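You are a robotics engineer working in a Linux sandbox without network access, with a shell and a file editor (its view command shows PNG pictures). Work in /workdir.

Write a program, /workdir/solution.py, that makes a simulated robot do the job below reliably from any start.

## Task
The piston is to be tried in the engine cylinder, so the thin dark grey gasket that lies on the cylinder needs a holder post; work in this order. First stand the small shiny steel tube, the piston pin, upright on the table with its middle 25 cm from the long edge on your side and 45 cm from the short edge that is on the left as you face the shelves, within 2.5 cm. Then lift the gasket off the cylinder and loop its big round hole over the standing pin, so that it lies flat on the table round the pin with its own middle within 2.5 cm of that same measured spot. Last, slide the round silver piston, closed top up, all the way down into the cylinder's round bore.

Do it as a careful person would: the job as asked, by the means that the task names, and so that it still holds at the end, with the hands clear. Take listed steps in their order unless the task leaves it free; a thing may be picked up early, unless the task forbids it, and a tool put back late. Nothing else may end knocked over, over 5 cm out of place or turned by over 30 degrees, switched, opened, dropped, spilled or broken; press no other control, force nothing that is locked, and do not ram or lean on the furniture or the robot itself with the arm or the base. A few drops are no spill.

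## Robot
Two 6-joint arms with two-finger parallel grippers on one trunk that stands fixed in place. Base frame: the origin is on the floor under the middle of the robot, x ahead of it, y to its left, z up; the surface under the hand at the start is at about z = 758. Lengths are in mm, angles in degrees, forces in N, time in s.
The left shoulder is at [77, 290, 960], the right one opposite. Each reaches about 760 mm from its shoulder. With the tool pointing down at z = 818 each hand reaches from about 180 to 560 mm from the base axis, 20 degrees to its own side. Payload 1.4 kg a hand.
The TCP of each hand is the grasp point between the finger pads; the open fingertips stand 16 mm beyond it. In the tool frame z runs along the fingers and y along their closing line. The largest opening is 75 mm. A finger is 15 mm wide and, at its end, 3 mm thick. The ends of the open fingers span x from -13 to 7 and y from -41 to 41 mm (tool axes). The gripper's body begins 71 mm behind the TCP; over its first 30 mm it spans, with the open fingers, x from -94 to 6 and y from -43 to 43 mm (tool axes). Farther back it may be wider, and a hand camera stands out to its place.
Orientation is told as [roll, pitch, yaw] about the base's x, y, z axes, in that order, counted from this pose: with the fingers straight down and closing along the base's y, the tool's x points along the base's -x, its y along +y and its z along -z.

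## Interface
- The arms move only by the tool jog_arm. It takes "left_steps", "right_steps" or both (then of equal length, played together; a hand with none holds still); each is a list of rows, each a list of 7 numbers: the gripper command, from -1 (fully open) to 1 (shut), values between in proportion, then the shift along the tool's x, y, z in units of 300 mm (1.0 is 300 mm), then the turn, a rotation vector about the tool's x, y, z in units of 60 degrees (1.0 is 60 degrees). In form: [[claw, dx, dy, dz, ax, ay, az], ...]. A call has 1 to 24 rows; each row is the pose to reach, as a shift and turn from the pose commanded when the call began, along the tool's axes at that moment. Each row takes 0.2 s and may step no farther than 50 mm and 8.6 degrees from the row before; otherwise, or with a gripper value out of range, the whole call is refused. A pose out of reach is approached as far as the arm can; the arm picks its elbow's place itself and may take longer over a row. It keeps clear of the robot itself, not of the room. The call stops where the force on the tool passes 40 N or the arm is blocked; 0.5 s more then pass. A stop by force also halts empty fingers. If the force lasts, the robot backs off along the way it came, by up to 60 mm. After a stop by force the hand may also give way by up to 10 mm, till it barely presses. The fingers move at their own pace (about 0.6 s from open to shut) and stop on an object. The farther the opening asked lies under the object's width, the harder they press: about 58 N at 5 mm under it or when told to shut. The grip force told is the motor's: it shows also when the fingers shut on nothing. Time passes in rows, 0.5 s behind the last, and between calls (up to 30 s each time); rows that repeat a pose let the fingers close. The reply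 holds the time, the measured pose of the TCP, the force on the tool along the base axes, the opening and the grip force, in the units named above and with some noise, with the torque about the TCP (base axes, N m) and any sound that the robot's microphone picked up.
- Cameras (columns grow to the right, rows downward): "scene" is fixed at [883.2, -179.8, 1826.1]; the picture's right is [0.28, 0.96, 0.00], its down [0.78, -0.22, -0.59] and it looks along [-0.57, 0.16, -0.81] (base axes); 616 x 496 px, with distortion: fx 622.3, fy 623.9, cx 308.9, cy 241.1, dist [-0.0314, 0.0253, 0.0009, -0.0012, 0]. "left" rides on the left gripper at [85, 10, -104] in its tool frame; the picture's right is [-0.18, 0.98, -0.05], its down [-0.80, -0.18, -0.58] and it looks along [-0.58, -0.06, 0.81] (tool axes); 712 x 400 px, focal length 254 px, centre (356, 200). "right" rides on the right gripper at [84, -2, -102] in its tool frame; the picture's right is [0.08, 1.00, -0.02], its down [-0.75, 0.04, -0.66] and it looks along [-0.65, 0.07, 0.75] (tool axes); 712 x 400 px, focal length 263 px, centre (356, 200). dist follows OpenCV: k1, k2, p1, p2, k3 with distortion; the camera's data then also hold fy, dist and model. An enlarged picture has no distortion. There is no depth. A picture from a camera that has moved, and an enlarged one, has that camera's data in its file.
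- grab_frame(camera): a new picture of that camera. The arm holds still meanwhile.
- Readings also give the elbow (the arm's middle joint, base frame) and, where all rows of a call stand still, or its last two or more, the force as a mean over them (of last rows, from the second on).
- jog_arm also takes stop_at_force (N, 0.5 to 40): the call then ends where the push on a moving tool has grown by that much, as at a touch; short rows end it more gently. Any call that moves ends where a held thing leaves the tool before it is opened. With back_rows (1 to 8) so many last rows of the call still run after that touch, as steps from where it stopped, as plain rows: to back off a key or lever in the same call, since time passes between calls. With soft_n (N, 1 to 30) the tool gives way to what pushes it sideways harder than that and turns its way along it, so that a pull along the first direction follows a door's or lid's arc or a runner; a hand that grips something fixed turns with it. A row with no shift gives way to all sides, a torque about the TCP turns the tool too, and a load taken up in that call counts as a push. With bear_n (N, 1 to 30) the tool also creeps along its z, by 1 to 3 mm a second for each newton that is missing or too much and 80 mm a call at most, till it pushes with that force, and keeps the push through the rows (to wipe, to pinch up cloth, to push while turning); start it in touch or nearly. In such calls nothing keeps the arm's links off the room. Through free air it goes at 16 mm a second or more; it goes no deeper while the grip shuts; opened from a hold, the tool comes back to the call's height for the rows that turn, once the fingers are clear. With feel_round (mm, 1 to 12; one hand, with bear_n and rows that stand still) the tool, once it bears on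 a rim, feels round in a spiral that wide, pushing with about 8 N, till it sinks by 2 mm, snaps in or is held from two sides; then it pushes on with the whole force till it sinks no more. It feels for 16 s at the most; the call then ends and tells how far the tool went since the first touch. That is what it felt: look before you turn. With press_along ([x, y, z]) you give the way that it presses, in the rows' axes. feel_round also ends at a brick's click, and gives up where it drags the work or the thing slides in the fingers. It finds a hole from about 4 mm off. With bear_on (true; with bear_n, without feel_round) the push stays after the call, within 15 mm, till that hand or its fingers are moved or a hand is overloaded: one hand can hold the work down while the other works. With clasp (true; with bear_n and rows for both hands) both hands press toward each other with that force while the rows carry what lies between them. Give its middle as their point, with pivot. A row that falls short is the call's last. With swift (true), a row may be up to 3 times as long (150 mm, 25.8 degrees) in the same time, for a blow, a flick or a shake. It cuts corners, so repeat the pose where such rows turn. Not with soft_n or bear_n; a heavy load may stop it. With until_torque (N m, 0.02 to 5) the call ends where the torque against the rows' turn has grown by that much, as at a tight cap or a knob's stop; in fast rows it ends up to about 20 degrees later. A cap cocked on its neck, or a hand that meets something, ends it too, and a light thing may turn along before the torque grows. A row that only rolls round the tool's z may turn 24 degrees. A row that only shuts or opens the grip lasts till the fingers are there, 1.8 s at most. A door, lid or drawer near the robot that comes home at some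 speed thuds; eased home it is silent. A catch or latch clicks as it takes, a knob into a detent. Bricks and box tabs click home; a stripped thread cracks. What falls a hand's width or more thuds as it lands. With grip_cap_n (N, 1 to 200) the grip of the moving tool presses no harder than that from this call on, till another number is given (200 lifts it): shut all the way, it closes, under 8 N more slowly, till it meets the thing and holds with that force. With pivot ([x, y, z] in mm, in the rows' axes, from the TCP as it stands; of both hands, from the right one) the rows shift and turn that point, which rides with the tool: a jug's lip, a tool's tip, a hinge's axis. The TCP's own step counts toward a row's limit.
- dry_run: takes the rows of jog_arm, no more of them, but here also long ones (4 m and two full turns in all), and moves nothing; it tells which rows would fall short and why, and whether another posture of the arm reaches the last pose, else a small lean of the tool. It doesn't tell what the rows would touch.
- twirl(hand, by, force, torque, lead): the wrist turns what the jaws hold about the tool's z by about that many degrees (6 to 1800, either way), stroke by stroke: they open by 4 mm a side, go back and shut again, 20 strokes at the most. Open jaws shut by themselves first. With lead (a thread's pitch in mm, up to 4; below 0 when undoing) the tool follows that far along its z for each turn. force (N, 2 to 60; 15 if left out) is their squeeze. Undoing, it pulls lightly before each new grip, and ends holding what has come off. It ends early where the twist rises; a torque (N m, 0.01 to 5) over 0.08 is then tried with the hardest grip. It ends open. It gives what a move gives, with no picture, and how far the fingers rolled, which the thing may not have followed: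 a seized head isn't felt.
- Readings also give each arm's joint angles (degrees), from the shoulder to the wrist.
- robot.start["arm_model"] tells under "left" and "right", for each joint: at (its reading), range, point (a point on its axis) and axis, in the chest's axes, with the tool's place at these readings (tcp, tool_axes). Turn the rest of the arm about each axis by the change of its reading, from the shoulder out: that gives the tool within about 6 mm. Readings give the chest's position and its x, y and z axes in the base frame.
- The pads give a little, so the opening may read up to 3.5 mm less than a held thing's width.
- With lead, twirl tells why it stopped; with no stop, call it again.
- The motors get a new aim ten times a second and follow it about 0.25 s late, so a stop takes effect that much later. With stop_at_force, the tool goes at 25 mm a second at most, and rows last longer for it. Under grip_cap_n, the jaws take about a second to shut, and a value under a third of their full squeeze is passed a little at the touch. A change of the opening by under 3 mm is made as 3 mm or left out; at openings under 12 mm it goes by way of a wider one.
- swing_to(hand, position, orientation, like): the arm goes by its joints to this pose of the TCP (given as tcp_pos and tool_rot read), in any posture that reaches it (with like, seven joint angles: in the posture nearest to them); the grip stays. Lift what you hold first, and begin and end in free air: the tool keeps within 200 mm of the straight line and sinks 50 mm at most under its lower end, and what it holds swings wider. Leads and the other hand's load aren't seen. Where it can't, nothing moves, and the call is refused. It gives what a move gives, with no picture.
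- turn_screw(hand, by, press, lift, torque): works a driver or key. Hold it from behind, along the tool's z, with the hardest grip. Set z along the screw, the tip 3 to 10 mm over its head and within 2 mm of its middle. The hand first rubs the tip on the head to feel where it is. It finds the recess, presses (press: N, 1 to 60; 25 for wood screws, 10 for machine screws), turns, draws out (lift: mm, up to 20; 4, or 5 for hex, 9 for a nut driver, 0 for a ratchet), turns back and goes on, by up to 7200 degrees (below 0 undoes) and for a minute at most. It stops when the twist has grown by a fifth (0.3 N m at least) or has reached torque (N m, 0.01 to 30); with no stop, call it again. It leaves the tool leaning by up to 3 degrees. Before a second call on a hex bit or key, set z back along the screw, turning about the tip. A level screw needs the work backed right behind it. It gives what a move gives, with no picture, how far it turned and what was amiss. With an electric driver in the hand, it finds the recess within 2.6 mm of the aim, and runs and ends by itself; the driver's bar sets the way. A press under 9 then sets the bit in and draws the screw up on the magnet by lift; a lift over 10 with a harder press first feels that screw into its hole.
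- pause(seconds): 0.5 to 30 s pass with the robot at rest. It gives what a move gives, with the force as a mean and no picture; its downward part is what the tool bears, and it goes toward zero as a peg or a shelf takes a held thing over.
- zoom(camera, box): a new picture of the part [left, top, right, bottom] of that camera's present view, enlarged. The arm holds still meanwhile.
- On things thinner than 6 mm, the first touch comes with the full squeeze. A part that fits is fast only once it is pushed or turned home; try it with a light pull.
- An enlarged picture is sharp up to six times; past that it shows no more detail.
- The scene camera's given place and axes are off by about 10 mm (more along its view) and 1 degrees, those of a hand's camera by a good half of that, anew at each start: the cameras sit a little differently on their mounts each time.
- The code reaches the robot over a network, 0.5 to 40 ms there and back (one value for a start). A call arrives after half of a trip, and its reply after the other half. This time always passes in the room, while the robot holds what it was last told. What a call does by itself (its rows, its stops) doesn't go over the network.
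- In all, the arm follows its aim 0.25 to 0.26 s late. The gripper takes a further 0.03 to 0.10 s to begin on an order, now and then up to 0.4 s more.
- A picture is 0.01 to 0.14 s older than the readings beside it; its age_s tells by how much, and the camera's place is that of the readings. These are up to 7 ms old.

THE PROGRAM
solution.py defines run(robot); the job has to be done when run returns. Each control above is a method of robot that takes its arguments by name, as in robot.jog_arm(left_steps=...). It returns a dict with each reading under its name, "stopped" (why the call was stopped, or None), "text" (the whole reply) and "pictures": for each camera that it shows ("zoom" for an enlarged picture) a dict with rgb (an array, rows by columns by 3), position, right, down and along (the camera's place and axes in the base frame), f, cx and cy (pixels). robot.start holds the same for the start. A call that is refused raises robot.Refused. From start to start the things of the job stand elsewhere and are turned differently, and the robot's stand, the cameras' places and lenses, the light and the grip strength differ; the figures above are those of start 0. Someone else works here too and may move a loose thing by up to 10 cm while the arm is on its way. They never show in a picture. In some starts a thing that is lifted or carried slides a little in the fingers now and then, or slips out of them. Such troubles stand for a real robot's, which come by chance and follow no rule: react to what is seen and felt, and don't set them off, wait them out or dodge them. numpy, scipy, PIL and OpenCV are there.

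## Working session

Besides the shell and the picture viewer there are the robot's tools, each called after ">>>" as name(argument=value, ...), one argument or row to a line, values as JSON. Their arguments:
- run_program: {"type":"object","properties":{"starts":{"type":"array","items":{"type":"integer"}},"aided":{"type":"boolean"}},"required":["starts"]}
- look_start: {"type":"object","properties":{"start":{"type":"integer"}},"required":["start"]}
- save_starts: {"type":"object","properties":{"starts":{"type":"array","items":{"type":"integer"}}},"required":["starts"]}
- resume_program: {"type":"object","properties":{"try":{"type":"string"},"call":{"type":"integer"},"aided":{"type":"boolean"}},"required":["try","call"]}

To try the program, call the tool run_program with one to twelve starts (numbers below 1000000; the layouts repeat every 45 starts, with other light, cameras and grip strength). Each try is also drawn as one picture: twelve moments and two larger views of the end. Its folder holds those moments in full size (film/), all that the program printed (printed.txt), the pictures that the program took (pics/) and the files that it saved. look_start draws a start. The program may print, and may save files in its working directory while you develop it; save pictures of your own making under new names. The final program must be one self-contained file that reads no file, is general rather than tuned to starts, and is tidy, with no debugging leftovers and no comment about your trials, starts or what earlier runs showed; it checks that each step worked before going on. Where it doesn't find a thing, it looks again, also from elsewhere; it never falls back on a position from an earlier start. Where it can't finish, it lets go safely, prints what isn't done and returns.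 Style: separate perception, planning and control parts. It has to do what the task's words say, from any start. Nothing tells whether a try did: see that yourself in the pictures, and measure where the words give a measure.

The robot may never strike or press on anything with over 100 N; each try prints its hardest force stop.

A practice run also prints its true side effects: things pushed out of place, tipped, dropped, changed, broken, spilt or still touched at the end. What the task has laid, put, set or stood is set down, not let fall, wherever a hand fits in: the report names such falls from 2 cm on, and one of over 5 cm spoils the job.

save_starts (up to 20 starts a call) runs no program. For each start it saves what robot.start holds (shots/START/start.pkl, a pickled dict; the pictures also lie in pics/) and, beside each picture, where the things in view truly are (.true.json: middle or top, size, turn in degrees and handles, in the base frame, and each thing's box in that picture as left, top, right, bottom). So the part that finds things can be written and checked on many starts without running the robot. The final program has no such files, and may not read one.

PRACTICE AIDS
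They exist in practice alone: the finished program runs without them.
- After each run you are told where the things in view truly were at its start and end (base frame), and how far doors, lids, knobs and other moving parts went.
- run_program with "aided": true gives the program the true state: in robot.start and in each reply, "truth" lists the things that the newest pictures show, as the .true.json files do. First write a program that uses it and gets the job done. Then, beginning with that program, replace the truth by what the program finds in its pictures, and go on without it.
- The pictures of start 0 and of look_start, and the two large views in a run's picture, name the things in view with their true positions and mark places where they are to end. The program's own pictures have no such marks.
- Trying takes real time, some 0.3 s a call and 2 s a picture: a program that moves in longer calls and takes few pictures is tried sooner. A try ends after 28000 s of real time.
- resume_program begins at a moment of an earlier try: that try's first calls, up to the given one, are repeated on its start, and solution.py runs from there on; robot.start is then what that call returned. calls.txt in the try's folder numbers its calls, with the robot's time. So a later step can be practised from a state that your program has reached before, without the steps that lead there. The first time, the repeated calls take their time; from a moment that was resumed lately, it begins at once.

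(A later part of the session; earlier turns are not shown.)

>>> run_program(
  starts=[0,18,9],
  aided=true,
)

```text
start 0: the program crashed; ended at 10 s after 7 calls; force stops 0; side effects: none; picture: runs/007_start0/film.png
truly, at the start (base frame, mm): wrist pin middle [491.0, 84.0, 782.0], turned 175.0 degrees; folding table top top [580.0, -342.0, 758.0], turned -92.0 degrees; steel head gasket middle [354.0, -162.0, 825.0], turned -92.0 degrees; piston middle [257.0, -20.0, 776.0], turned -75.0 degrees; cylinder bore top [355.0, -147.0, 758.0], turned -104.0 degrees; engine cylinder middle [354.0, -150.0, 791.0], turned -92.0 degrees; head nut middle [587.0, 10.0, 762.0], turned 36.0 degrees; head nut middle [630.0, -42.0, 762.0], turned -28.0 degrees; short socket middle [522.0, -466.0, 771.0], turned -119.0 degrees; can lid middle [615.0, -467.0, 940.0], turned -17.0 degrees; head nut middle [623.0, 18.0, 762.0], turned -30.0 degrees; parts cleaner can middle [615.0, -467.0, 847.0], turned -17.0 degrees; spark plug middle [663.0, 301.0, 833.0], turned -102.0 degrees; steel rule middle [519.0, -522.0, 759.0], turned 180.0 degrees; cylinder head middle [659.0, 285.0, 791.0], turned -102.0 degrees; head nut middle [677.0, 16.0, 762.0], turned -128.0 degrees
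truly, at the end (base frame, mm): wrist pin middle [491.0, 84.0, 782.0], turned 175.0 degrees; folding table top top [580.0, -342.0, 758.0], turned -92.0 degrees; steel head gasket middle [354.0, -162.0, 825.0], turned -92.0 degrees; piston middle [257.0, -20.0, 776.0], turned -75.0 degrees; cylinder stud middle [556.0, 451.0, 761.0], turned -89.0 degrees; cylinder stud middle [563.0, 471.0, 761.0], turned -91.0 degrees; cylinder stud middle [558.0, 491.0, 761.0], turned -93.0 degrees; cylinder stud middle [565.0, 511.0, 761.0], turned -95.0 degrees; spark plug middle [663.0, 301.0, 833.0], turned -102.0 degrees; cylinder head middle [659.0, 285.0, 791.0], turned -102.0 degrees; short socket middle [522.0, -466.0, 771.0], turned -119.0 degrees; steel rule middle [519.0, -522.0, 759.0], turned 180.0 degrees; can lid middle [615.0, -467.0, 940.0], turned -17.0 degrees; small torque wrench setting grip middle [456.0, -724.0, 774.0], turned to 0.0 degrees (shut 0.0, open 270.0); engine cylinder middle [354.0, -150.0, 791.0], turned -92.0 degrees; small ratchet middle [561.0, -565.0, 767.0], turned -163.0 degrees
truly, parts that move: small torque wrench setting grip turns from 0 (shut) to 270 (open) degrees: 0 at the start, 0 to 0 on the way, 0 at the end
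Traceback (most recent call last):
  File "solution.py", line 826, in run
    try: _run(rec)
         ~~~~^^^^^
  File "solution.py", line 790, in run
    arms, cams = survey(robot)
                 ~~~~~~^^^^^^^
  File "solution.py", line 779, in survey
    arms[h].move(pose((x, y, z), attitude(*a)), rest=2)
    ~~~~~~~~~~~~^^^^^^^^^^^^^^^^^^^^^^^^^^^^^^^^^^^^^^^
  File "solution.py", line 706, in move
    path, strain, aims = self.path(goals, stride), self.strain, []
                         ~~~~~~~~~^^^^^^^^^^^^^^^
  File "solution.py", line 696, in path
    raise Setback(f"the {self.hand} arm cannot reach along its way")
<run_path>.Setback: the left arm cannot reach along its way

start 18: the program crashed; ended at 13 s after 10 calls; force stops 0; side effects: none; picture: runs/007_start18/film.png
truly, at the start (base frame, mm): wrist pin middle [549.0, 2.0, 774.0], turned 68.0 degrees; folding table top top [637.0, -247.0, 751.0], turned -86.0 degrees; steel head gasket middle [409.0, -90.0, 823.0], turned -86.0 degrees; piston middle [287.0, -17.0, 771.0], turned -113.0 degrees; engine cylinder middle [408.0, -79.0, 786.0], turned -86.0 degrees; head nut middle [611.0, 63.0, 755.0], turned -45.0 degrees; head nut middle [633.0, 116.0, 755.0], turned -33.0 degrees; spark plug middle [646.0, 377.0, 832.0], turned -44.0 degrees; cylinder head middle [657.0, 365.0, 787.0], turned -44.0 degrees; head nut middle [698.0, 91.0, 759.0], turned -63.0 degrees; short socket middle [582.0, -376.0, 765.0], turned -50.0 degrees; cylinder stud middle [530.0, 541.0, 755.0], turned -83.0 degrees; nut dish middle [761.0, 185.0, 772.0], turned -74.0 degrees
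truly, at the end (base frame, mm): wrist pin middle [549.0, 2.0, 774.0], turned 68.0 degrees; folding table top top [637.0, -247.0, 751.0], turned -86.0 degrees; steel head gasket middle [409.0, -90.0, 823.0], turned -86.0 degrees; piston middle [287.0, -17.0, 771.0], turned -113.0 degrees; spark plug middle [646.0, 377.0, 832.0], turned -44.0 degrees; head nut middle [633.0, 116.0, 755.0], turned -33.0 degrees; head nut middle [611.0, 63.0, 755.0], turned -45.0 degrees; cylinder head middle [657.0, 365.0, 787.0], turned -44.0 degrees; head nut middle [698.0, 91.0, 759.0], turned -63.0 degrees; engine cylinder middle [408.0, -79.0, 786.0], turned -86.0 degrees; nut dish middle [761.0, 185.0, 772.0], turned -74.0 degrees; cylinder stud middle [530.0, 541.0, 755.0], turned -83.0 degrees; cylinder stud middle [535.0, 561.0, 755.0], turned -85.0 degrees; cylinder stud middle [527.0, 580.0, 755.0], turned -87.0 degrees; cylinder stud middle [532.0, 598.0, 755.0], turned -89.0 degrees; small torque wrench setting grip middle [553.0, -639.0, 768.0], turned to 0.0 degrees (shut 0.0, open 270.0)
truly, parts that move: small torque wrench setting grip turns from 0 (shut) to 270 (open) degrees: 0 at the start, 0 to 0 on the way, 0 at the end
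Traceback (most recent call last):
  File "solution.py", line 657, in play_rows
    reply = self.robot.jog_arm(**{self.hand + "_steps": rows}, **options)
  File "solution.py", line 821, in f
    r = getattr(s._r, name)(**kw); _N[0] += 1; s._rec(name, kw, r); return r
Refused: row 1 steps farther than a row can; nothing moved

The above exception was the direct cause of the following exception:

Traceback (most recent call last):
  File "solution.py", line 826, in run
    try: _run(rec)
         ~~~~^^^^^
  File "solution.py", line 790, in run
    arms, cams = survey(robot)
                 ~~~~~~^^^^^^^
  File "solution.py", line 779, in survey
    arms[h].move(pose((x, y, z), attitude(*a)), rest=2)
    ~~~~~~~~~~~~^^^^^^^^^^^^^^^^^^^^^^^^^^^^^^^^^^^^^^^
  File "solution.py", line 712, in move
    self.play_rows(aims + aims[-1:] * rest)
    ~~~~~~~~~~~~~~^^^^^^^^^^^^^^^^^^^^^^^^^
  File "solution.py", line 659, in play_rows
    raise Setback(f"a move was refused ({refusal})") from refusal
<run_path>.Setback: a move was refused (row 1 steps farther than a row can; nothing moved)

start 9: the program crashed; ended at 10 s after 7 calls; force stops 0; side effects: none; picture: runs/007_start9/film.png
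truly, at the start (base frame, mm): wrist pin middle [518.0, 128.0, 784.0], turned -164.0 degrees; folding table top top [625.0, -284.0, 761.0], turned -94.0 degrees; steel head gasket middle [451.0, -101.0, 834.0], turned -94.0 degrees; piston middle [273.0, -184.0, 781.0], turned -97.0 degrees; cylinder bore top [452.0, -86.0, 761.0], turned -106.0 degrees; engine cylinder middle [451.0, -90.0, 797.0], turned -94.0 degrees; cylinder stud middle [624.0, 511.0, 764.0], turned -91.0 degrees; cylinder stud middle [626.0, 548.0, 764.0], turned -95.0 degrees; cylinder stud middle [631.0, 530.0, 764.0], turned -93.0 degrees; cylinder stud middle [634.0, 567.0, 764.0], turned -97.0 degrees
truly, at the end (base frame, mm): wrist pin middle [518.0, 128.0, 784.0], turned -164.0 degrees; folding table top top [625.0, -284.0, 761.0], turned -94.0 degrees; steel head gasket middle [451.0, -101.0, 834.0], turned -94.0 degrees; piston middle [273.0, -184.0, 781.0], turned -97.0 degrees; cylinder stud middle [624.0, 511.0, 764.0], turned -91.0 degrees; cylinder stud middle [631.0, 530.0, 764.0], turned -93.0 degrees; cylinder stud middle [626.0, 548.0, 764.0], turned -95.0 degrees; cylinder stud middle [634.0, 567.0, 764.0], turned -97.0 degrees; steel rule middle [517.0, -414.0, 762.0], turned -137.0 degrees; spark plug middle [750.0, 352.0, 842.0], turned -90.0 degrees; small torque wrench setting grip middle [489.0, -662.0, 778.0], turned to 0.0 degrees (shut 0.0, open 270.0); short socket middle [550.0, -431.0, 775.0], turned -140.0 degrees; cylinder head middle [750.0, 335.0, 797.0], turned -90.0 degrees; can lid middle [655.0, -411.0, 943.0], turned -19.0 degrees; small ratchet middle [599.0, -506.0, 771.0], turned -165.0 degrees
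truly, parts that move: small torque wrench setting grip turns from 0 (shut) to 270 (open) degrees: 0 at the start, 0 to 0 on the way, 0 at the end
Traceback (most recent call last):
  File "solution.py", line 826, in run
    try: _run(rec)
         ~~~~^^^^^
  File "solution.py", line 790, in run
    arms, cams = survey(robot)
                 ~~~~~~^^^^^^^
  File "solution.py", line 779, in survey
    arms[h].move(pose((x, y, z), attitude(*a)), rest=2)
    ~~~~~~~~~~~~^^^^^^^^^^^^^^^^^^^^^^^^^^^^^^^^^^^^^^^
  File "solution.py", line 706, in move
    path, strain, aims = self.path(goals, stride), self.strain, []
                         ~~~~~~~~~^^^^^^^^^^^^^^^
  File "solution.py", line 696, in path
    raise Setback(f"the {self.hand} arm cannot reach along its way")
<run_path>.Setback: the left arm cannot reach along its way
```

```bash
cd /workdir && for d in $(ls -d runs/* | tail -3); do echo $d; grep -A1 -E 'fingers|inliers|real|Error' $d/dbg.txt | grep -v lead| cut -c1-330; done; tail -62 $d/dbg.txt | grep -v lead | cut -c1-200; df -h . | tail -1
```

```text
runs/007_start0
0 fingers [ 1.99  0.23 -2.14 -0.25 -0.06  0.28] [1.]
0 fingers [ 2.5   6.58 -8.74  0.09  0.03  0.02] [0.99]
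--
7 real 12.97 cpu 1.27
runs/007_start18
0 fingers [-0.91  3.39 10.22  0.24  0.11  0.02] [1.]
0 fingers [ 0.87 -2.02 -0.42  0.07 -0.21 -0.15] [1.]
--
9 real 17.11 cpu 1.81
runs/007_start9
0 fingers [ 0.2  -4.84  1.59  0.3   0.22 -0.13] [1.]
0 fingers [-4.64 -0.24  1.55  0.08  0.05  0.04] [1.]
--
7 real 13.84 cpu 1.26
0 TRUTH {'st pin': ([518.0, 128.0, 784.0], -164.0, 0), 'gasket': ([451.0, -101.0, 834.0], -94.0, 0), 'piston': ([273.0, -184.0, 781.0], -97.0, 0), 'linder': ([451.0, -90.0, 797.0], -94.0, 0)}
0 fingers [ 0.2  -4.84  1.59  0.3   0.22 -0.13] [1.]
0 fingers [-4.64 -0.24  1.55  0.08  0.05  0.04] [1.]
7 Traceback (most recent call last):
  File "solution.py", line 826, in run
    try: _run(rec)
         ~~~~^^^^^
  File "solution.py", line 790, in run
    arms, cams = survey(robot)
                 ~~~~~~^^^^^^^
  File "solution.py", line 779, in survey
    arms[h].move(pose((x, y, z), attitude(*a)), rest=2)
    ~~~~~~~~~~~~^^^^^^^^^^^^^^^^^^^^^^^^^^^^^^^^^^^^^^^
  File "solution.py", line 706, in move
    path, strain, aims = self.path(goals, stride), self.strain, []
                         ~~~~~~~~~^^^^^^^^^^^^^^^
  File "solution.py", line 696, in path
    raise Setback(f"the {self.hand} arm cannot reach along its way")
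<run_path>.Setback: the left arm cannot reach along its way

7 real 13.84 cpu 1.26
/dev/vda        252G  1.9G   80G   3% /
```

```bash
cd /workdir && ls . src dev runs && cat build.sh && cat src/00_head.py && cat src/10_view.py
```

```text
.:
__pycache__
build.sh
dev
mont.py
pics
pnp0.py
runs
shots
solution.py
src
start0
summ.py
v

dev:
ba.py
base.py
e1.py
e2.py
e3.py
e4.py
e5.py
ld.py
t.py
wrap.py

runs:
003_start0
004_start0
004_start18
004_start8
005_start8
006_start8
007_start0
007_start18
007_start9

src:
00_head.py
10_view.py
20_survey.py
50_control.py
#!/bin/bash
# build.sh dev [extra.py] | final
cd /workdir
if [ "$1" = final ]; then cat src/*.py | grep -v '#DBG' > solution.py; else cat src/*.py $2 dev/wrap.py > solution.py; fi
python3 -m py_compile solution.py && wc -l solution.py
"""Stand the piston pin on a measured spot, loop the gasket over it, put the piston in the bore.

The file has five parts: geometry, perception, planning, control and the job itself.
Lengths are in mm and angles in degrees; poses are 4 x 4 matrices. The world frame is the
robot's base frame as the cameras find it, with the table's top level at z = TABLE_Z.
"""
import functools
import itertools
from dataclasses import dataclass

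import cv2
import numpy as np
from scipy.spatial.transform import Rotation

TABLE_Z = 760.0
SPOT_FROM_LONG_EDGE = 250.0
SPOT_FROM_SHORT_EDGE = 450.0
SPOT_TOLERANCE = 25.0

HANDS = ("left", "right")
MAX_OPENING = 75.0
EX, EY, EZ = np.eye(3)
TOOL_DOWN = np.diag([-1.0, 1.0, -1.0])


class Setback(Exception):
    """A step did not go as planned; the job looks afresh and decides what to do next."""


# ======================================================================================
# Geometry
# ======================================================================================

def turn(vector):
    """Rotation matrix of a rotation vector."""
    return cv2.Rodrigues(np.radians(np.asarray(vector, float)))[0]


def turn_vector(rotation):
    return np.degrees(Rotation.from_matrix(rotation).as_rotvec())


def pose(position=(0, 0, 0), rotation=np.eye(3)):
    result = np.eye(4)
    result[:3, :3], result[:3, 3] = rotation, position
    return result


def inverse(frame):
    return pose(-frame[:3, :3].T @ frame[:3, 3], frame[:3, :3].T)


def carry(frame, points):
    """Points given in a frame, expressed in that frame's parent."""
    return np.asarray(points, float) @ frame[:3, :3].T + frame[:3, 3]


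def shifted(frame, shift):
    return pose(frame[:3, 3] + shift, frame[:3, :3])


def nudged(frame, change):
    """The frame shifted by change[:3] and turned about its own origin by change[3:]."""
    return pose(frame[:3, 3] + change[:3], turn(change[3:]) @ frame[:3, :3])


def difference(goal, frame):
    """The change that nudges the frame onto the goal."""
    return np.r_[goal[:3, 3] - frame[:3, 3], turn_vector(goal[:3, :3] @ frame[:3, :3].T)]


def attitude(yaw, lean=0.0, side=0.0):
    """Tool rotation: heading yaw, fingers swung ahead of straight down by lean, aside by side."""
    return turn(yaw * EZ) @ turn(-lean * EY) @ turn(side * EX) @ TOOL_DOWN


def length(vectors):
    return np.linalg.norm(vectors, axis=-1)


def unit(vectors):
    return vectors / np.maximum(length(vectors), 1e-9)[..., None]


def heading(vector):
    return np.degrees(np.arctan2(vector[1], vector[0]))


def level(yaw):
    """Level unit vectors with these headings."""
    angle = np.radians(yaw)
    return np.stack([np.cos(angle), np.sin(angle), np.zeros_like(angle)], -1)


def wrapped(angle):
    return (angle + 180.0) % 360.0 - 180.0


def angle_between(a, b):
    return np.degrees(np.arccos(np.clip(unit(a) @ unit(b), -1.0, 1.0)))


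class Linkage:
    """An arm's nominal kinematics, as its motors read them."""

    JOINTS = [0, 1, 3, 4, 5, 6]
    STRAIGHTEST_ELBOW = 22.0

    def __init__(self, start, hand):
        model, chest = start["arm_model"][hand], np.array(start["chest position"])
        self.home = np.array(model["at"])[self.JOINTS]
        self.points = np.array(model["point"])[self.JOINTS] + chest
        self.axes = unit(np.array(model["axis"])[self.JOINTS])
        tool_axes = Rotation.from_matrix(np.array(model["tool_axes"]).T).as_matrix()
        self.tool = pose(chest + model["tcp"], tool_axes)
        self.low, self.high = (np.array(model["range"])[self.JOINTS] + [3.0, -3.0]).T
        self.low[2] = self.STRAIGHTEST_ELBOW

    def chain(self, joints):
        """The tool's pose, and a point on and the direction of each joint's axis."""
        rotation, shift = np.eye(3), np.zeros(3)
        points, axes = np.empty((6, 3)), np.empty((6, 3))
        for i, angle in enumerate(joints - self.home):
            points[i], axes[i] = rotation @ self.points[i] + shift, rotation @ self.axes[i]
            rotation = rotation @ turn(angle * self.axes[i])
            shift = points[i] - rotation @ self.points[i]
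        return pose(shift, rotation) @ self.tool, points, axes

    def forward(self, joints):
        return self.chain(joints)[0]

    def solve(self, goal, seed, slack=0.0):
        """Joint angles that reach the goal, or None; slack widens the joints' ranges."""
        joints, lever = np.array(seed, float), np.r_[1.0, 1.0, 1.0, 3.0, 3.0, 3.0]
        for _ in range(40):
            tool, points, axes = self.chain(joints)
            error = difference(goal, tool) * lever
            if length(error) < 0.01:
                break
            slope = joint_slopes(tool[:3, 3], points, axes) * lever[:, None]
            step = np.linalg.solve(slope.T @ slope + 1e-3 * np.eye(6), slope.T @ error)
            step *= min(1.0, 25.0 / np.abs(step).max())
            before, joints = joints, np.clip(joints + step, self.low - slack, self.high + slack)
            if np.abs(joints - before).max() < 1e-3:
                break
        return joints if length(error) < 0.2 else None


def joint_slopes(position, points, axes):
    """Shift and turn of a point on the hand per degree of each joint."""
    return np.vstack([np.radians(np.cross(axes, position - points)).T, axes.T])


# ======================================================================================
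# Perception: pictures and edges
# ======================================================================================

def gripper_hulls(opening):
    """Corners of convex bodies that enclose the fingers and the palm, in the tool frame."""
    ends = [(7, 0, 16), (7, 3.5, 16), (-5, 0, 16), (-5, 3.5, 16)]
    knees = [(7, 0, -11), (7, 8.5, -11), (-30, 0, -11), (-30, 6, -11)]
    roots = [(7, 2, -65), (7, 27, -65), (7, 27, -52), (-75, 2, -52), (-75, 12, -52)]
    fingers = [(np.array(part) + opening / 2 * EY) * [1, side, 1]
               for part in (ends + knees, knees + roots) for side in (1, -1)]
    half = max(opening / 2 + 27, 45)
    return fingers + [np.array(list(itertools.product((7, -94), (-half, half), (-53, -110))))]


class Station:
    """Where a camera stood for one or more pictures. The survey keeps `pose` up to date."""

    def __init__(self, camera, picture, posture=None):
        axes = np.array([picture["right"], picture["down"], picture["along"]]).T
        self.camera = camera
        self.stated = pose(picture["position"], Rotation.from_matrix(axes).as_matrix())
        self.pose = self.stated
        self.posture = posture
        self.own_error = np.zeros(6)


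class View:
    """An undistorted picture with its camera's geometry."""

    def __init__(self, station, picture):
        self.station = station
        self.lens = np.array([[picture["f"], 0, picture["cx"] - 0.5],
                              [0, picture.get("fy", picture["f"]), picture["cy"] - 0.5],
                              [0, 0, 1]])
        self.rgb = np.ascontiguousarray(picture["rgb"], np.uint8)
        self.free = np.full(self.rgb.shape[:2], 255, np.uint8)
        if picture.get("dist") is not None:
            distortion = np.array(picture["dist"], float)
            self.rgb = cv2.undistort(self.rgb, self.lens, distortion)
            self.free = cv2.undistort(self.free, self.lens, distortion)
        self.free = cv2.erode(np.uint8(self.free == 255), np.ones((5, 5)), borderValue=0)

    @property
    def eye(self):
        return self.station.pose[:3, 3]

    def project(self, points):
        local = (np.asarray(points, float) - self.eye) @ (self.station.pose[:3, :3] @ self.lens.T)
        return np.where(local[..., 2:] > 1, local[..., :2] / np.maximum(local[..., 2:], 1), -1e4)

    def rays(self, pixels):
        pixels = np.concatenate([pixels, np.ones_like(pixels[..., :1])], -1)
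        return pixels @ (self.station.pose[:3, :3] @ np.linalg.inv(self.lens)).T

    def on_plane(self, pixels, z=TABLE_Z):
        rays = self.rays(pixels)
        return self.eye + rays * (z - self.eye[2]) / rays[..., 2:]

    def pixels_per_mm(self, points):
        return self.lens[0, 0] / np.maximum((points - self.eye) @ self.station.pose[:3, 2], 1)

    def hide(self, corners, margin=0):
        """Mark the pixels that a convex body covers."""
        pixels = self.project(corners)
        pixels = pixels[pixels[:, 0] > -1e4]
        if len(pixels) > 2:
            hull = cv2.convexHull(np.clip(pixels, -5000, 5000).round().astype(np.int32))
            cv2.fillConvexPoly(self.free, hull, 0)
            cv2.polylines(self.free, [hull], True, 0, 2 * int(margin) + 1)

    def shows(self, points):
        return sample(self.free, self.project(points), cv2.INTER_NEAREST) > 0

    def tone(self):
        """Logarithmic brightness and two colour contrasts, which the exposure hardly changes."""
        red, green, blue = cv2.split(np.log(self.rgb.astype(np.float32) + 12))
        colour = cv2.GaussianBlur(np.dstack([red - blue, red - green]), (0, 0), 0.6)
        return np.dstack([(red + green + blue) / 3, colour])

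    def tensor(self):
        """Products of the colour gradients: xx, xy and yy."""
        smooth = cv2.GaussianBlur(self.tone, (0, 0), 0.5)
        dx, dy = (cv2.Sobel(smooth, cv2.CV_32F, *order, scale=0.125) for order in ((1, 0), (0, 1)))
        return np.dstack([(dx * dx).sum(2), (dx * dy).sum(2), (dy * dy).sum(2)])

    def edge_strength(self, pixels, normals):
        """How much faster the colour changes along the normals than across them."""
        xx, xy, yy = np.moveaxis(sample(self.tensor, pixels), -1, 0)
        nx, ny = normals[..., 0], normals[..., 1]
        along = np.maximum(xx * nx * nx + 2 * xy * nx * ny + yy * ny * ny, 0)
        return np.maximum(np.sqrt(along) - np.sqrt(np.maximum(xx + yy - along, 0)), 0)

    def trace(self, points, tangents):
        """Pixels and picture normals of edge points."""
        pixels = self.project(points)
        run = unit(self.project(points + 0.1 * tangents) - pixels)
        return pixels, np.stack([run[..., 1], -run[..., 0]], -1)


def sample(image, pixels, method=cv2.INTER_LINEAR):
    """The image's values at any array of pixels; zero outside."""
    flat = np.asarray(pixels, np.float32).reshape(-1, 2)
    rows = np.zeros((-(-len(flat) // 1024) * 1024, 2), np.float32)
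    rows[:len(flat)] = flat
    values = cv2.remap(image, rows.reshape(-1, 1024, 2), None, method)
    return values.reshape(len(rows), -1)[:len(flat)].reshape(pixels.shape[:-1] + image.shape[2:])


class Chart:
    """A level grid onto which pictures are rectified. Columns run along x and rows along y."""

    def __init__(self, low, high, cell):
        self.low, self.cell = np.array(low, float), cell
        self.size = tuple(int(n) for n in (np.array(high) - self.low) / cell)

    def homography(self, view, z=TABLE_Z):
        origin = np.r_[self.low, z] - view.eye
        basis = np.c_[self.cell * EX, self.cell * EY, origin]
        return view.lens @ view.station.pose[:3, :3].T @ basis

    def draw(self, view, image, z=TABLE_Z):
        return cv2.warpPerspective(image, self.homography(view, z), self.size,
                                   flags=cv2.INTER_LINEAR | cv2.WARP_INVERSE_MAP)

    def cover(self, view, usable, coarsest, z=TABLE_Z):
        """The cells that usable pixels show, with no more than `coarsest` mm to a pixel."""
        x = np.float32(self.low[0] - view.eye[0] + self.cell * np.arange(self.size[0]))[None]
        y = np.float32(self.low[1] - view.eye[1] + self.cell * np.arange(self.size[1]))[:, None]
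        height, along = view.eye[2] - z, view.station.pose[:3, 2]
        ahead = x * along[0] + y * along[1] - height * along[2] > 10
        fine = x * x + y * y + height ** 2 < coarsest * height * view.lens[0, 0]
        return ahead & fine & (self.draw(view, np.float32(usable), z) > 0.99)

    def places(self, cells, z=TABLE_Z):
        flat = self.low + self.cell * np.asarray(cells, float)
        return np.concatenate([flat, np.full_like(flat[..., :1], z)], -1)


def polyline(corners, spacing, closed=False, trim=0.0):
    """Edge points and tangents along straight lines through the corners."""
    corners = np.array(corners, float)
    ends = np.roll(corners, -1, 0) if closed else corners[1:]
    points, tangents = [], []
    for a, b in zip(corners, ends):
        span = length(b - a) - 2 * trim
        count = max(1, round(span / spacing))
        points += [a + unit(b - a) * (trim + span * (i + 0.5) / count) for i in range(count)]
        tangents += [unit(b - a)] * count
    return np.array(points), np.array(tangents)


def circle(radius, count, centre=(0, 0, 0)):
    """Edge points and tangents round a level circle."""
    angles = np.arange(count) * 360.0 / count
    return centre + radius * level(angles), level(angles + 90)


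def joined(*parts):
    return tuple(np.concatenate(columns) for columns in zip(*parts))


def edge_evidence(view, points, tangents, faint=0.03):
    """From 0 to 1, how clearly each edge point shows; and whether it is in view at all."""
    pixels, normals = view.trace(points, tangents)
    strength = view.edge_strength(pixels, normals)
    shown = sample(view.free, pixels, cv2.INTER_NEAREST) > 0
    return shown * strength ** 2 / (strength ** 2 + faint ** 2), shown


def nearest_edges(view, pixels, normals, reach):
    """Offsets along the normals to the best edge within reach (pixels), and its strength."""
    steps = np.arange(-np.ceil(2 * reach) - 1, np.ceil(2 * reach) + 2) / 2
    line = pixels[:, None] + steps[:, None] * normals[:, None]
    beside = normals[:, None, ::-1] * [1, -1]
    profile = np.mean([view.edge_strength(line + k * beside, normals[:, None])
                       for k in (-1, 0, 1)], 0)
    before, here, after = profile[:, :-2], profile[:, 1:-1], profile[:, 2:]
    peaks = np.where((here >= before) & (here > after), here, 0)
    merit = peaks / (peaks + 0.08) * np.exp(-(steps[1:-1] / reach) ** 2)
    best = np.arange(len(pixels)), merit.argmax(1)
    bend = np.maximum(2 * here[best] - before[best] - after[best], 1e-6)
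    fraction = np.clip((after[best] - before[best]) / (2 * bend), -0.5, 0.5)
    return steps[1:-1][best[1]] + fraction / 2, peaks[best]


def fit_edges(views, outline, guess, spread, reaches):
    """Fit a shape's parameters to the edges in the views.

    outline(parameters, view) gives edge points, their tangents and which of them face the view.
    `spread` is the guess's uncertainty, and `reaches` says how far (mm) edges are sought in each
    round. Returns the parameters and, for each view, the share of the outline that is in view
    and the share of that part which lies on edges.
    """
    guess, spread = np.array(guess, float), np.array(spread, float)
    free = np.flatnonzero(spread)
    values, shares = guess.copy(), np.zeros((len(views), 2))
    for reach in reaches:
        slopes, misses, weights = [np.zeros((0, len(free)))], [np.zeros(0)], [np.zeros(0)]
        for index, view in enumerate(views):
            points, tangents, facing = outline(values, view)
            used = facing & view.shows(points)
            shares[index] = used.sum() / max(facing.sum(), 1), 0
            if used.sum() < 5:
                continue
            pixels, normals = view.trace(points[used], tangents[used])
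            scale = np.median(view.pixels_per_mm(points[used]))
            offsets, strength = nearest_edges(view, pixels, normals, max(reach * scale, 1.5))
            noise = np.hypot(0.35, 0.25 * reach * scale)
            moved = [view.project(outline(values + 0.01 * spread * row, view)[0][used])
                     for row in np.eye(len(values))[free]]
            slopes.append(((np.array(moved) - pixels) * normals).sum(2).T / 0.01 / noise)
            misses.append(offsets / noise)
            weights.append(strength ** 2 / (strength ** 2 + 0.03 ** 2))
            near = np.abs(offsets) < np.hypot(0.8, 0.4 * scale)
            shares[index, 1] = np.mean(near & (strength > 0.02))
        slope, miss, weight = map(np.concatenate, (slopes, misses, weights))
        prior, step = (values - guess)[free] / spread[free], np.zeros(len(free))
        for _ in range(5):
            weighted = slope.T * (0.3 * weight / (1 + (miss - slope @ step) ** 2))
            step = np.linalg.solve(weighted @ slope + np.eye(len(free)), weighted @ miss - prior)
        values[free] += step * spread[free]
    return values, shares
```

```bash
cd /workdir && cat src/20_survey.py
```

```text
# ======================================================================================
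# Perception: where the hands and cameras truly are
# ======================================================================================

@dataclass
class Posture:
    """An arm's joints as read, how far each has slipped in its play, and the gripper's opening."""

    joints: np.ndarray
    play: np.ndarray
    opening: float


class TrueArm:
    """Maps an arm's readings to the pose that its hand truly has.

    The errors are the base's pose, each joint's zero, each joint's sag under its gravity torque
    and the camera's pose on the wrist. The fingers are placed by where the camera sees them.
    """

    PLAY = np.array([0.14, 0.03, 0.01, 0.01, 0.055, 0.03])
    USUAL = np.r_[np.zeros(12), 0, 0.04, 0.07, 0.3, 0.1, 0, np.zeros(6)]
    SPREAD = np.r_[5, 5, 12, 0.5, 1, 2, 0.01, 1.5, 1.5, 3, 2.5, 3,
                   0.001, 0.04, 0.06, 0.2, 0.3, 0.001, 5, 5, 6, 0.6, 0.6, 0.6]
    LINK_WEIGHTS = np.array([0.0, 13.0, 7.5, 4.0, 4.0, 5.0])

    def __init__(self, linkage, picture):
        self.linkage = linkage
        self.errors = self.USUAL.copy()
        self.stated_mount = inverse(linkage.tool) @ Station("", picture).stated
        self.tool_in_camera = inverse(self.stated_mount)

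    def camera(self, posture, stated=None):
        """The camera's true pose, and its slopes with respect to the errors."""
        tool, points, axes = self.linkage.chain(posture.joints)
        stated = tool @ self.stated_mount if stated is None else stated
        centres = np.vstack([points[1:], carry(tool, (-44, 0, -90))])
        torques = np.array([np.cross(self.LINK_WEIGHTS[i:] @ (centres[i:] - points[i]), -EZ)
                            @ axes[i] for i in range(6)]) / 1000
        base, zero, sag, mount = self.errors.reshape(4, 6)
        to_world = np.kron(np.eye(2), tool[:3, :3])
        bent = self.linkage.forward(posture.joints + posture.play + zero + sag * torques)
        footing = nudged(pose(points[0]), base) @ pose(-points[0])
        true = footing @ bent @ inverse(tool) @ nudged(stated, to_world @ mount)
        by_joint = joint_slopes(stated[:3, 3], points, axes)
        by_base = np.c_[np.eye(6, 3), joint_slopes(true[:3, 3], points[:1], np.eye(3))]
        return true, np.c_[by_base, by_joint, by_joint * torques, to_world]

    def tool(self, joints, play=0.0):
        return self.camera(Posture(joints, play, 0.0))[0] @ self.tool_in_camera

    def solve(self, goal, seed, play=0.0, slack=0.0):
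        """The readings at which the tool truly has this pose, or None."""
        joints = seed
        for widening in (slack + 7.0, slack + 2.0, slack):
            read = goal @ inverse(self.tool(joints, play)) @ self.linkage.forward(joints)
            joints = self.linkage.solve(read, joints, widening)
            if joints is None:
                break
        return joints


def finger_outline(opening):
    """The outer edges and the tips of the fingers' front faces, in the tool frame."""
    parts = []
    for side in (1, -1):
        tip, start, knee, root = (np.array([(6.5, 1.5, 16), (7, 2.55, 15), (7, 7.4, -11.6),
                                            (7, 22.7, -48)]) + opening / 2 * EY) * [1, side, 1]
        parts += [polyline([start, knee, root], 1.9), ([tip, tip], [EY, EY])]
    return joined(*parts)


def find_fingers(views, stated_mount):
    """The tool's pose in the frame of its camera, from pictures of the open fingers."""
    points, tangents = finger_outline(MAX_OPENING)
    stated = inverse(stated_mount)
    sight = unit(16 * EZ - stated_mount[:3, 3])
    grid = itertools.product(np.arange(-14, 14.1, 2), np.arange(-14, 14.1, 0.7), range(-18, 19, 2))
    shifts = np.array(list(grid)) @ np.array([np.cross(EY, sight), EY, sight])
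    evidence = 0
    for view in views[:3]:
        tool = view.station.pose @ stated
        evidence += edge_evidence(view, carry(tool, points[::2] + shifts[:, None]),
                                  tangents[::2] @ tool[:3, :3].T, 0.06)[0].mean(1)

    def outline(change, view):
        tool = view.station.pose @ stated @ nudged(np.eye(4), change)
        return carry(tool, points), tangents @ tool[:3, :3].T, np.ones(len(points), bool)

    change, shares = fit_edges(views, outline, np.r_[shifts[evidence.argmax()], 0, 0, 0],
                               [5, 5, 5, 0.4, 0.3, 0.4], (2, 2, 1, 0.7, 0.5))
    dbg('fingers', change, shares[:, 1])  #DBG
    if np.median(shares[:, 1]) < 0.5:
        raise Setback("a hand's camera does not show its fingers")
    return stated @ nudged(np.eye(4), change)


class Survey:
    """Calibrates arms and cameras by matching the table's wood grain between pictures."""

    CHART = Chart((60, -560), (860, 740), 1.5)
    PATCH = 18
    SCENE_SPREAD = np.array([20, 20, 20, 2, 2, 2.0])
    HAND_SPREAD = np.array([0.3, 0.3, 0.3, 0.06, 0.06, 0.06])

    def __init__(self, arms):
        self.arms = arms
        self.views, self.matches = [], {}

    def place(self, station):
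        """Bring a station's pose up to date; returns its slopes by its arm's errors."""
        true, slopes = station.stated, None
        if station.posture is not None:
            true, slopes = self.arms[station.camera].camera(station.posture, station.stated)
        station.pose = nudged(true, station.own_error)
        return slopes

    def add(self, view, rough):
        """Tie a new wide picture to the earlier ones; `rough` if it may be centimetres off."""
        self.views.append(view)
        for reach in (26, 14, 7) if rough else (7,):
            self.rematch(len(self.views) - 1, reach, {})
            self.adjust((30, 15, 8, 4, 3) if reach > 20 else (6, 3, 2))

    def polish(self):
        """Match all pictures again at their present poses."""
        grains = {}
        for index in range(1, len(self.views)):
            self.rematch(index, 8, grains)
        self.adjust((4, 3, 2, 2))

    def grain(self, view):
        """The band-passed grain on the chart, and where it is free of other things."""
        cover = self.CHART.cover(view, view.free & (view.rgb.max(2) < 250), 4.0)
        tone = self.CHART.draw(view, cv2.GaussianBlur(view.tone[..., 0], (0, 0), 0.6))

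        def band(mask):
            fine, coarse = (cv2.GaussianBlur(tone * mask, (0, 0), s)
                            / (cv2.GaussianBlur(mask, (0, 0), s) + 1e-6) for s in (1, 4))
            return (fine - coarse) * mask

        plain = cover & (np.abs(band(np.float32(cover))) < 0.16)
        plain = cv2.erode(np.float32(plain), np.ones((7, 7)))
        return band(plain), plain

    def partners(self, index, count=6):
        """The earlier pictures that share the most table with this one."""
        columns, rows = (np.arange(0, n, 24) for n in self.CHART.size)
        places = self.CHART.places(np.dstack(np.meshgrid(columns, rows)))
        near = [view.shows(places) & (length(places - view.eye) < 2 * view.lens[0, 0])
                for view in self.views[:index + 1]]
        return np.argsort([-(near[index] & other).sum() for other in near[:-1]])[:count]

    def rematch(self, index, reach, grains):
        self.matches = {pair: found for pair, found in self.matches.items() if pair[1] != index}
        for other in self.partners(index):
            for key in {index, other} - set(grains):
                grains[key] = self.grain(self.views[key])
            found = self.match(grains[other], grains[index], reach)
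            if len(found) >= 5:
                first, second, weights = map(np.array, zip(*found))
                self.matches[other, index] = (self.views[other].project(self.CHART.places(first)),
                                              self.views[index].project(self.CHART.places(second)),
                                              weights)

    def match(self, first, second, reach, stride=22):
        """Pairs of cells with the same grain, each with a weight that is low along the grain."""
        half, rim, found = self.PATCH, self.PATCH + reach, []
        shared = cv2.boxFilter(first[1] * second[1], -1, (2 * half + 1,) * 2)
        for row, column in np.argwhere(shared[rim:-rim:stride, rim:-rim:stride] > 0.9) * stride + rim:
            patch = first[0][row - half:row + half + 1, column - half:column + half + 1]
            area = second[0][row - rim:row + rim + 1, column - rim:column + rim + 1]
            likeness = cv2.matchTemplate(area, patch, cv2.TM_CCOEFF_NORMED)
            _, best, _, (u, v) = cv2.minMaxLoc(likeness)
            if best < 0.65 or min(u, v) == 0 or max(u, v) == 2 * reach:
                continue
            n = likeness[v - 1:v + 2, u - 1:u + 2].astype(float)
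            mixed = (n[0, 2] + n[2, 0] - n[0, 0] - n[2, 2]) / 4
            bend = np.array([[2 * best - n[1, 0] - n[1, 2], mixed],
                             [mixed, 2 * best - n[0, 1] - n[2, 1]]])
            sharpness, directions = np.linalg.eigh(bend)
            if sharpness[0] > 1e-4:
                rest = np.linalg.solve(bend, [(n[1, 2] - n[1, 0]) / 2, (n[2, 1] - n[0, 1]) / 2])
                noise = self.CHART.cell * np.sqrt((1 - best) / sharpness / 40 + 0.08 ** 2)
                found.append(((column, row), np.clip(rest, -1, 1) + (column + u, row + v) - reach,
                              directions.T / noise[:, None]))
        return found

    @staticmethod
    def table_slopes(view, places):
        """How the table points under fixed pixels move with the camera's shift and turn."""
        rays = places - view.eye
        moves = np.concatenate([np.broadcast_to(np.eye(3), (len(rays), 3, 3)),
                                np.radians(np.cross(np.eye(3), rays[:, None]))], 1)
        moves = moves - moves[..., 2:] * (rays / rays[:, 2:])[:, None]
        return moves[..., :2].transpose(0, 2, 1)

    def adjust(self, tolerances):
        """Robust least squares over the arms' errors and each station's own."""
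        stations = [view.station for view in self.views]
        size, own = len(TrueArm.USUAL), 6 * len(stations)
        usual = np.r_[np.zeros(own), TrueArm.USUAL, TrueArm.USUAL]
        spread = np.concatenate([self.HAND_SPREAD if s.posture else self.SCENE_SPREAD
                                 for s in stations] + [TrueArm.SPREAD] * 2)
        for tolerance in tolerances:
            link = np.eye(own, len(usual))
            for i, station in enumerate(stations):
                slopes = self.place(station)
                if slopes is not None:
                    first = own + size * HANDS.index(station.camera)
                    link[6 * i:6 * i + 6, first:first + size] = slopes
            normal, gradient = np.zeros((own, own)), np.zeros(own)
            self.stats = {}  #DBG
            for (i, j), (first, second, weights) in self.matches.items():
                a, b = self.views[i], self.views[j]
                places = a.on_plane(first)
                miss = (weights @ (places - b.on_plane(second))[:, :2, None])[..., 0]
                slope = weights @ np.dstack([self.table_slopes(a, places),
                                             -self.table_slopes(b, places)])
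                trust = (1 + (miss ** 2).sum(1) / tolerance ** 2) ** -0.5
                slope = (slope * trust[:, None, None]).reshape(-1, 12)
                both = np.r_[6 * i:6 * i + 6, 6 * j:6 * j + 6]
                normal[np.ix_(both, both)] += slope.T @ slope
                gradient[both] += slope.T @ (miss * trust[:, None]).ravel()
                self.stats[i, j] = (len(miss), (length(miss) < 4).sum())  #DBG
            values = np.concatenate([s.own_error for s in stations]
                                    + [self.arms[hand].errors for hand in HANDS])
            values -= np.linalg.solve(link.T @ normal @ link + np.diag(spread ** -2),
                                      link.T @ gradient + (values - usual) / spread ** 2)
            for station, error in zip(stations, values[:own].reshape(-1, 6)):
                station.own_error = error
            for hand, errors in zip(HANDS, values[own:].reshape(2, -1)):
                self.arms[hand].errors = errors
        for station in stations:
            self.place(station)
```

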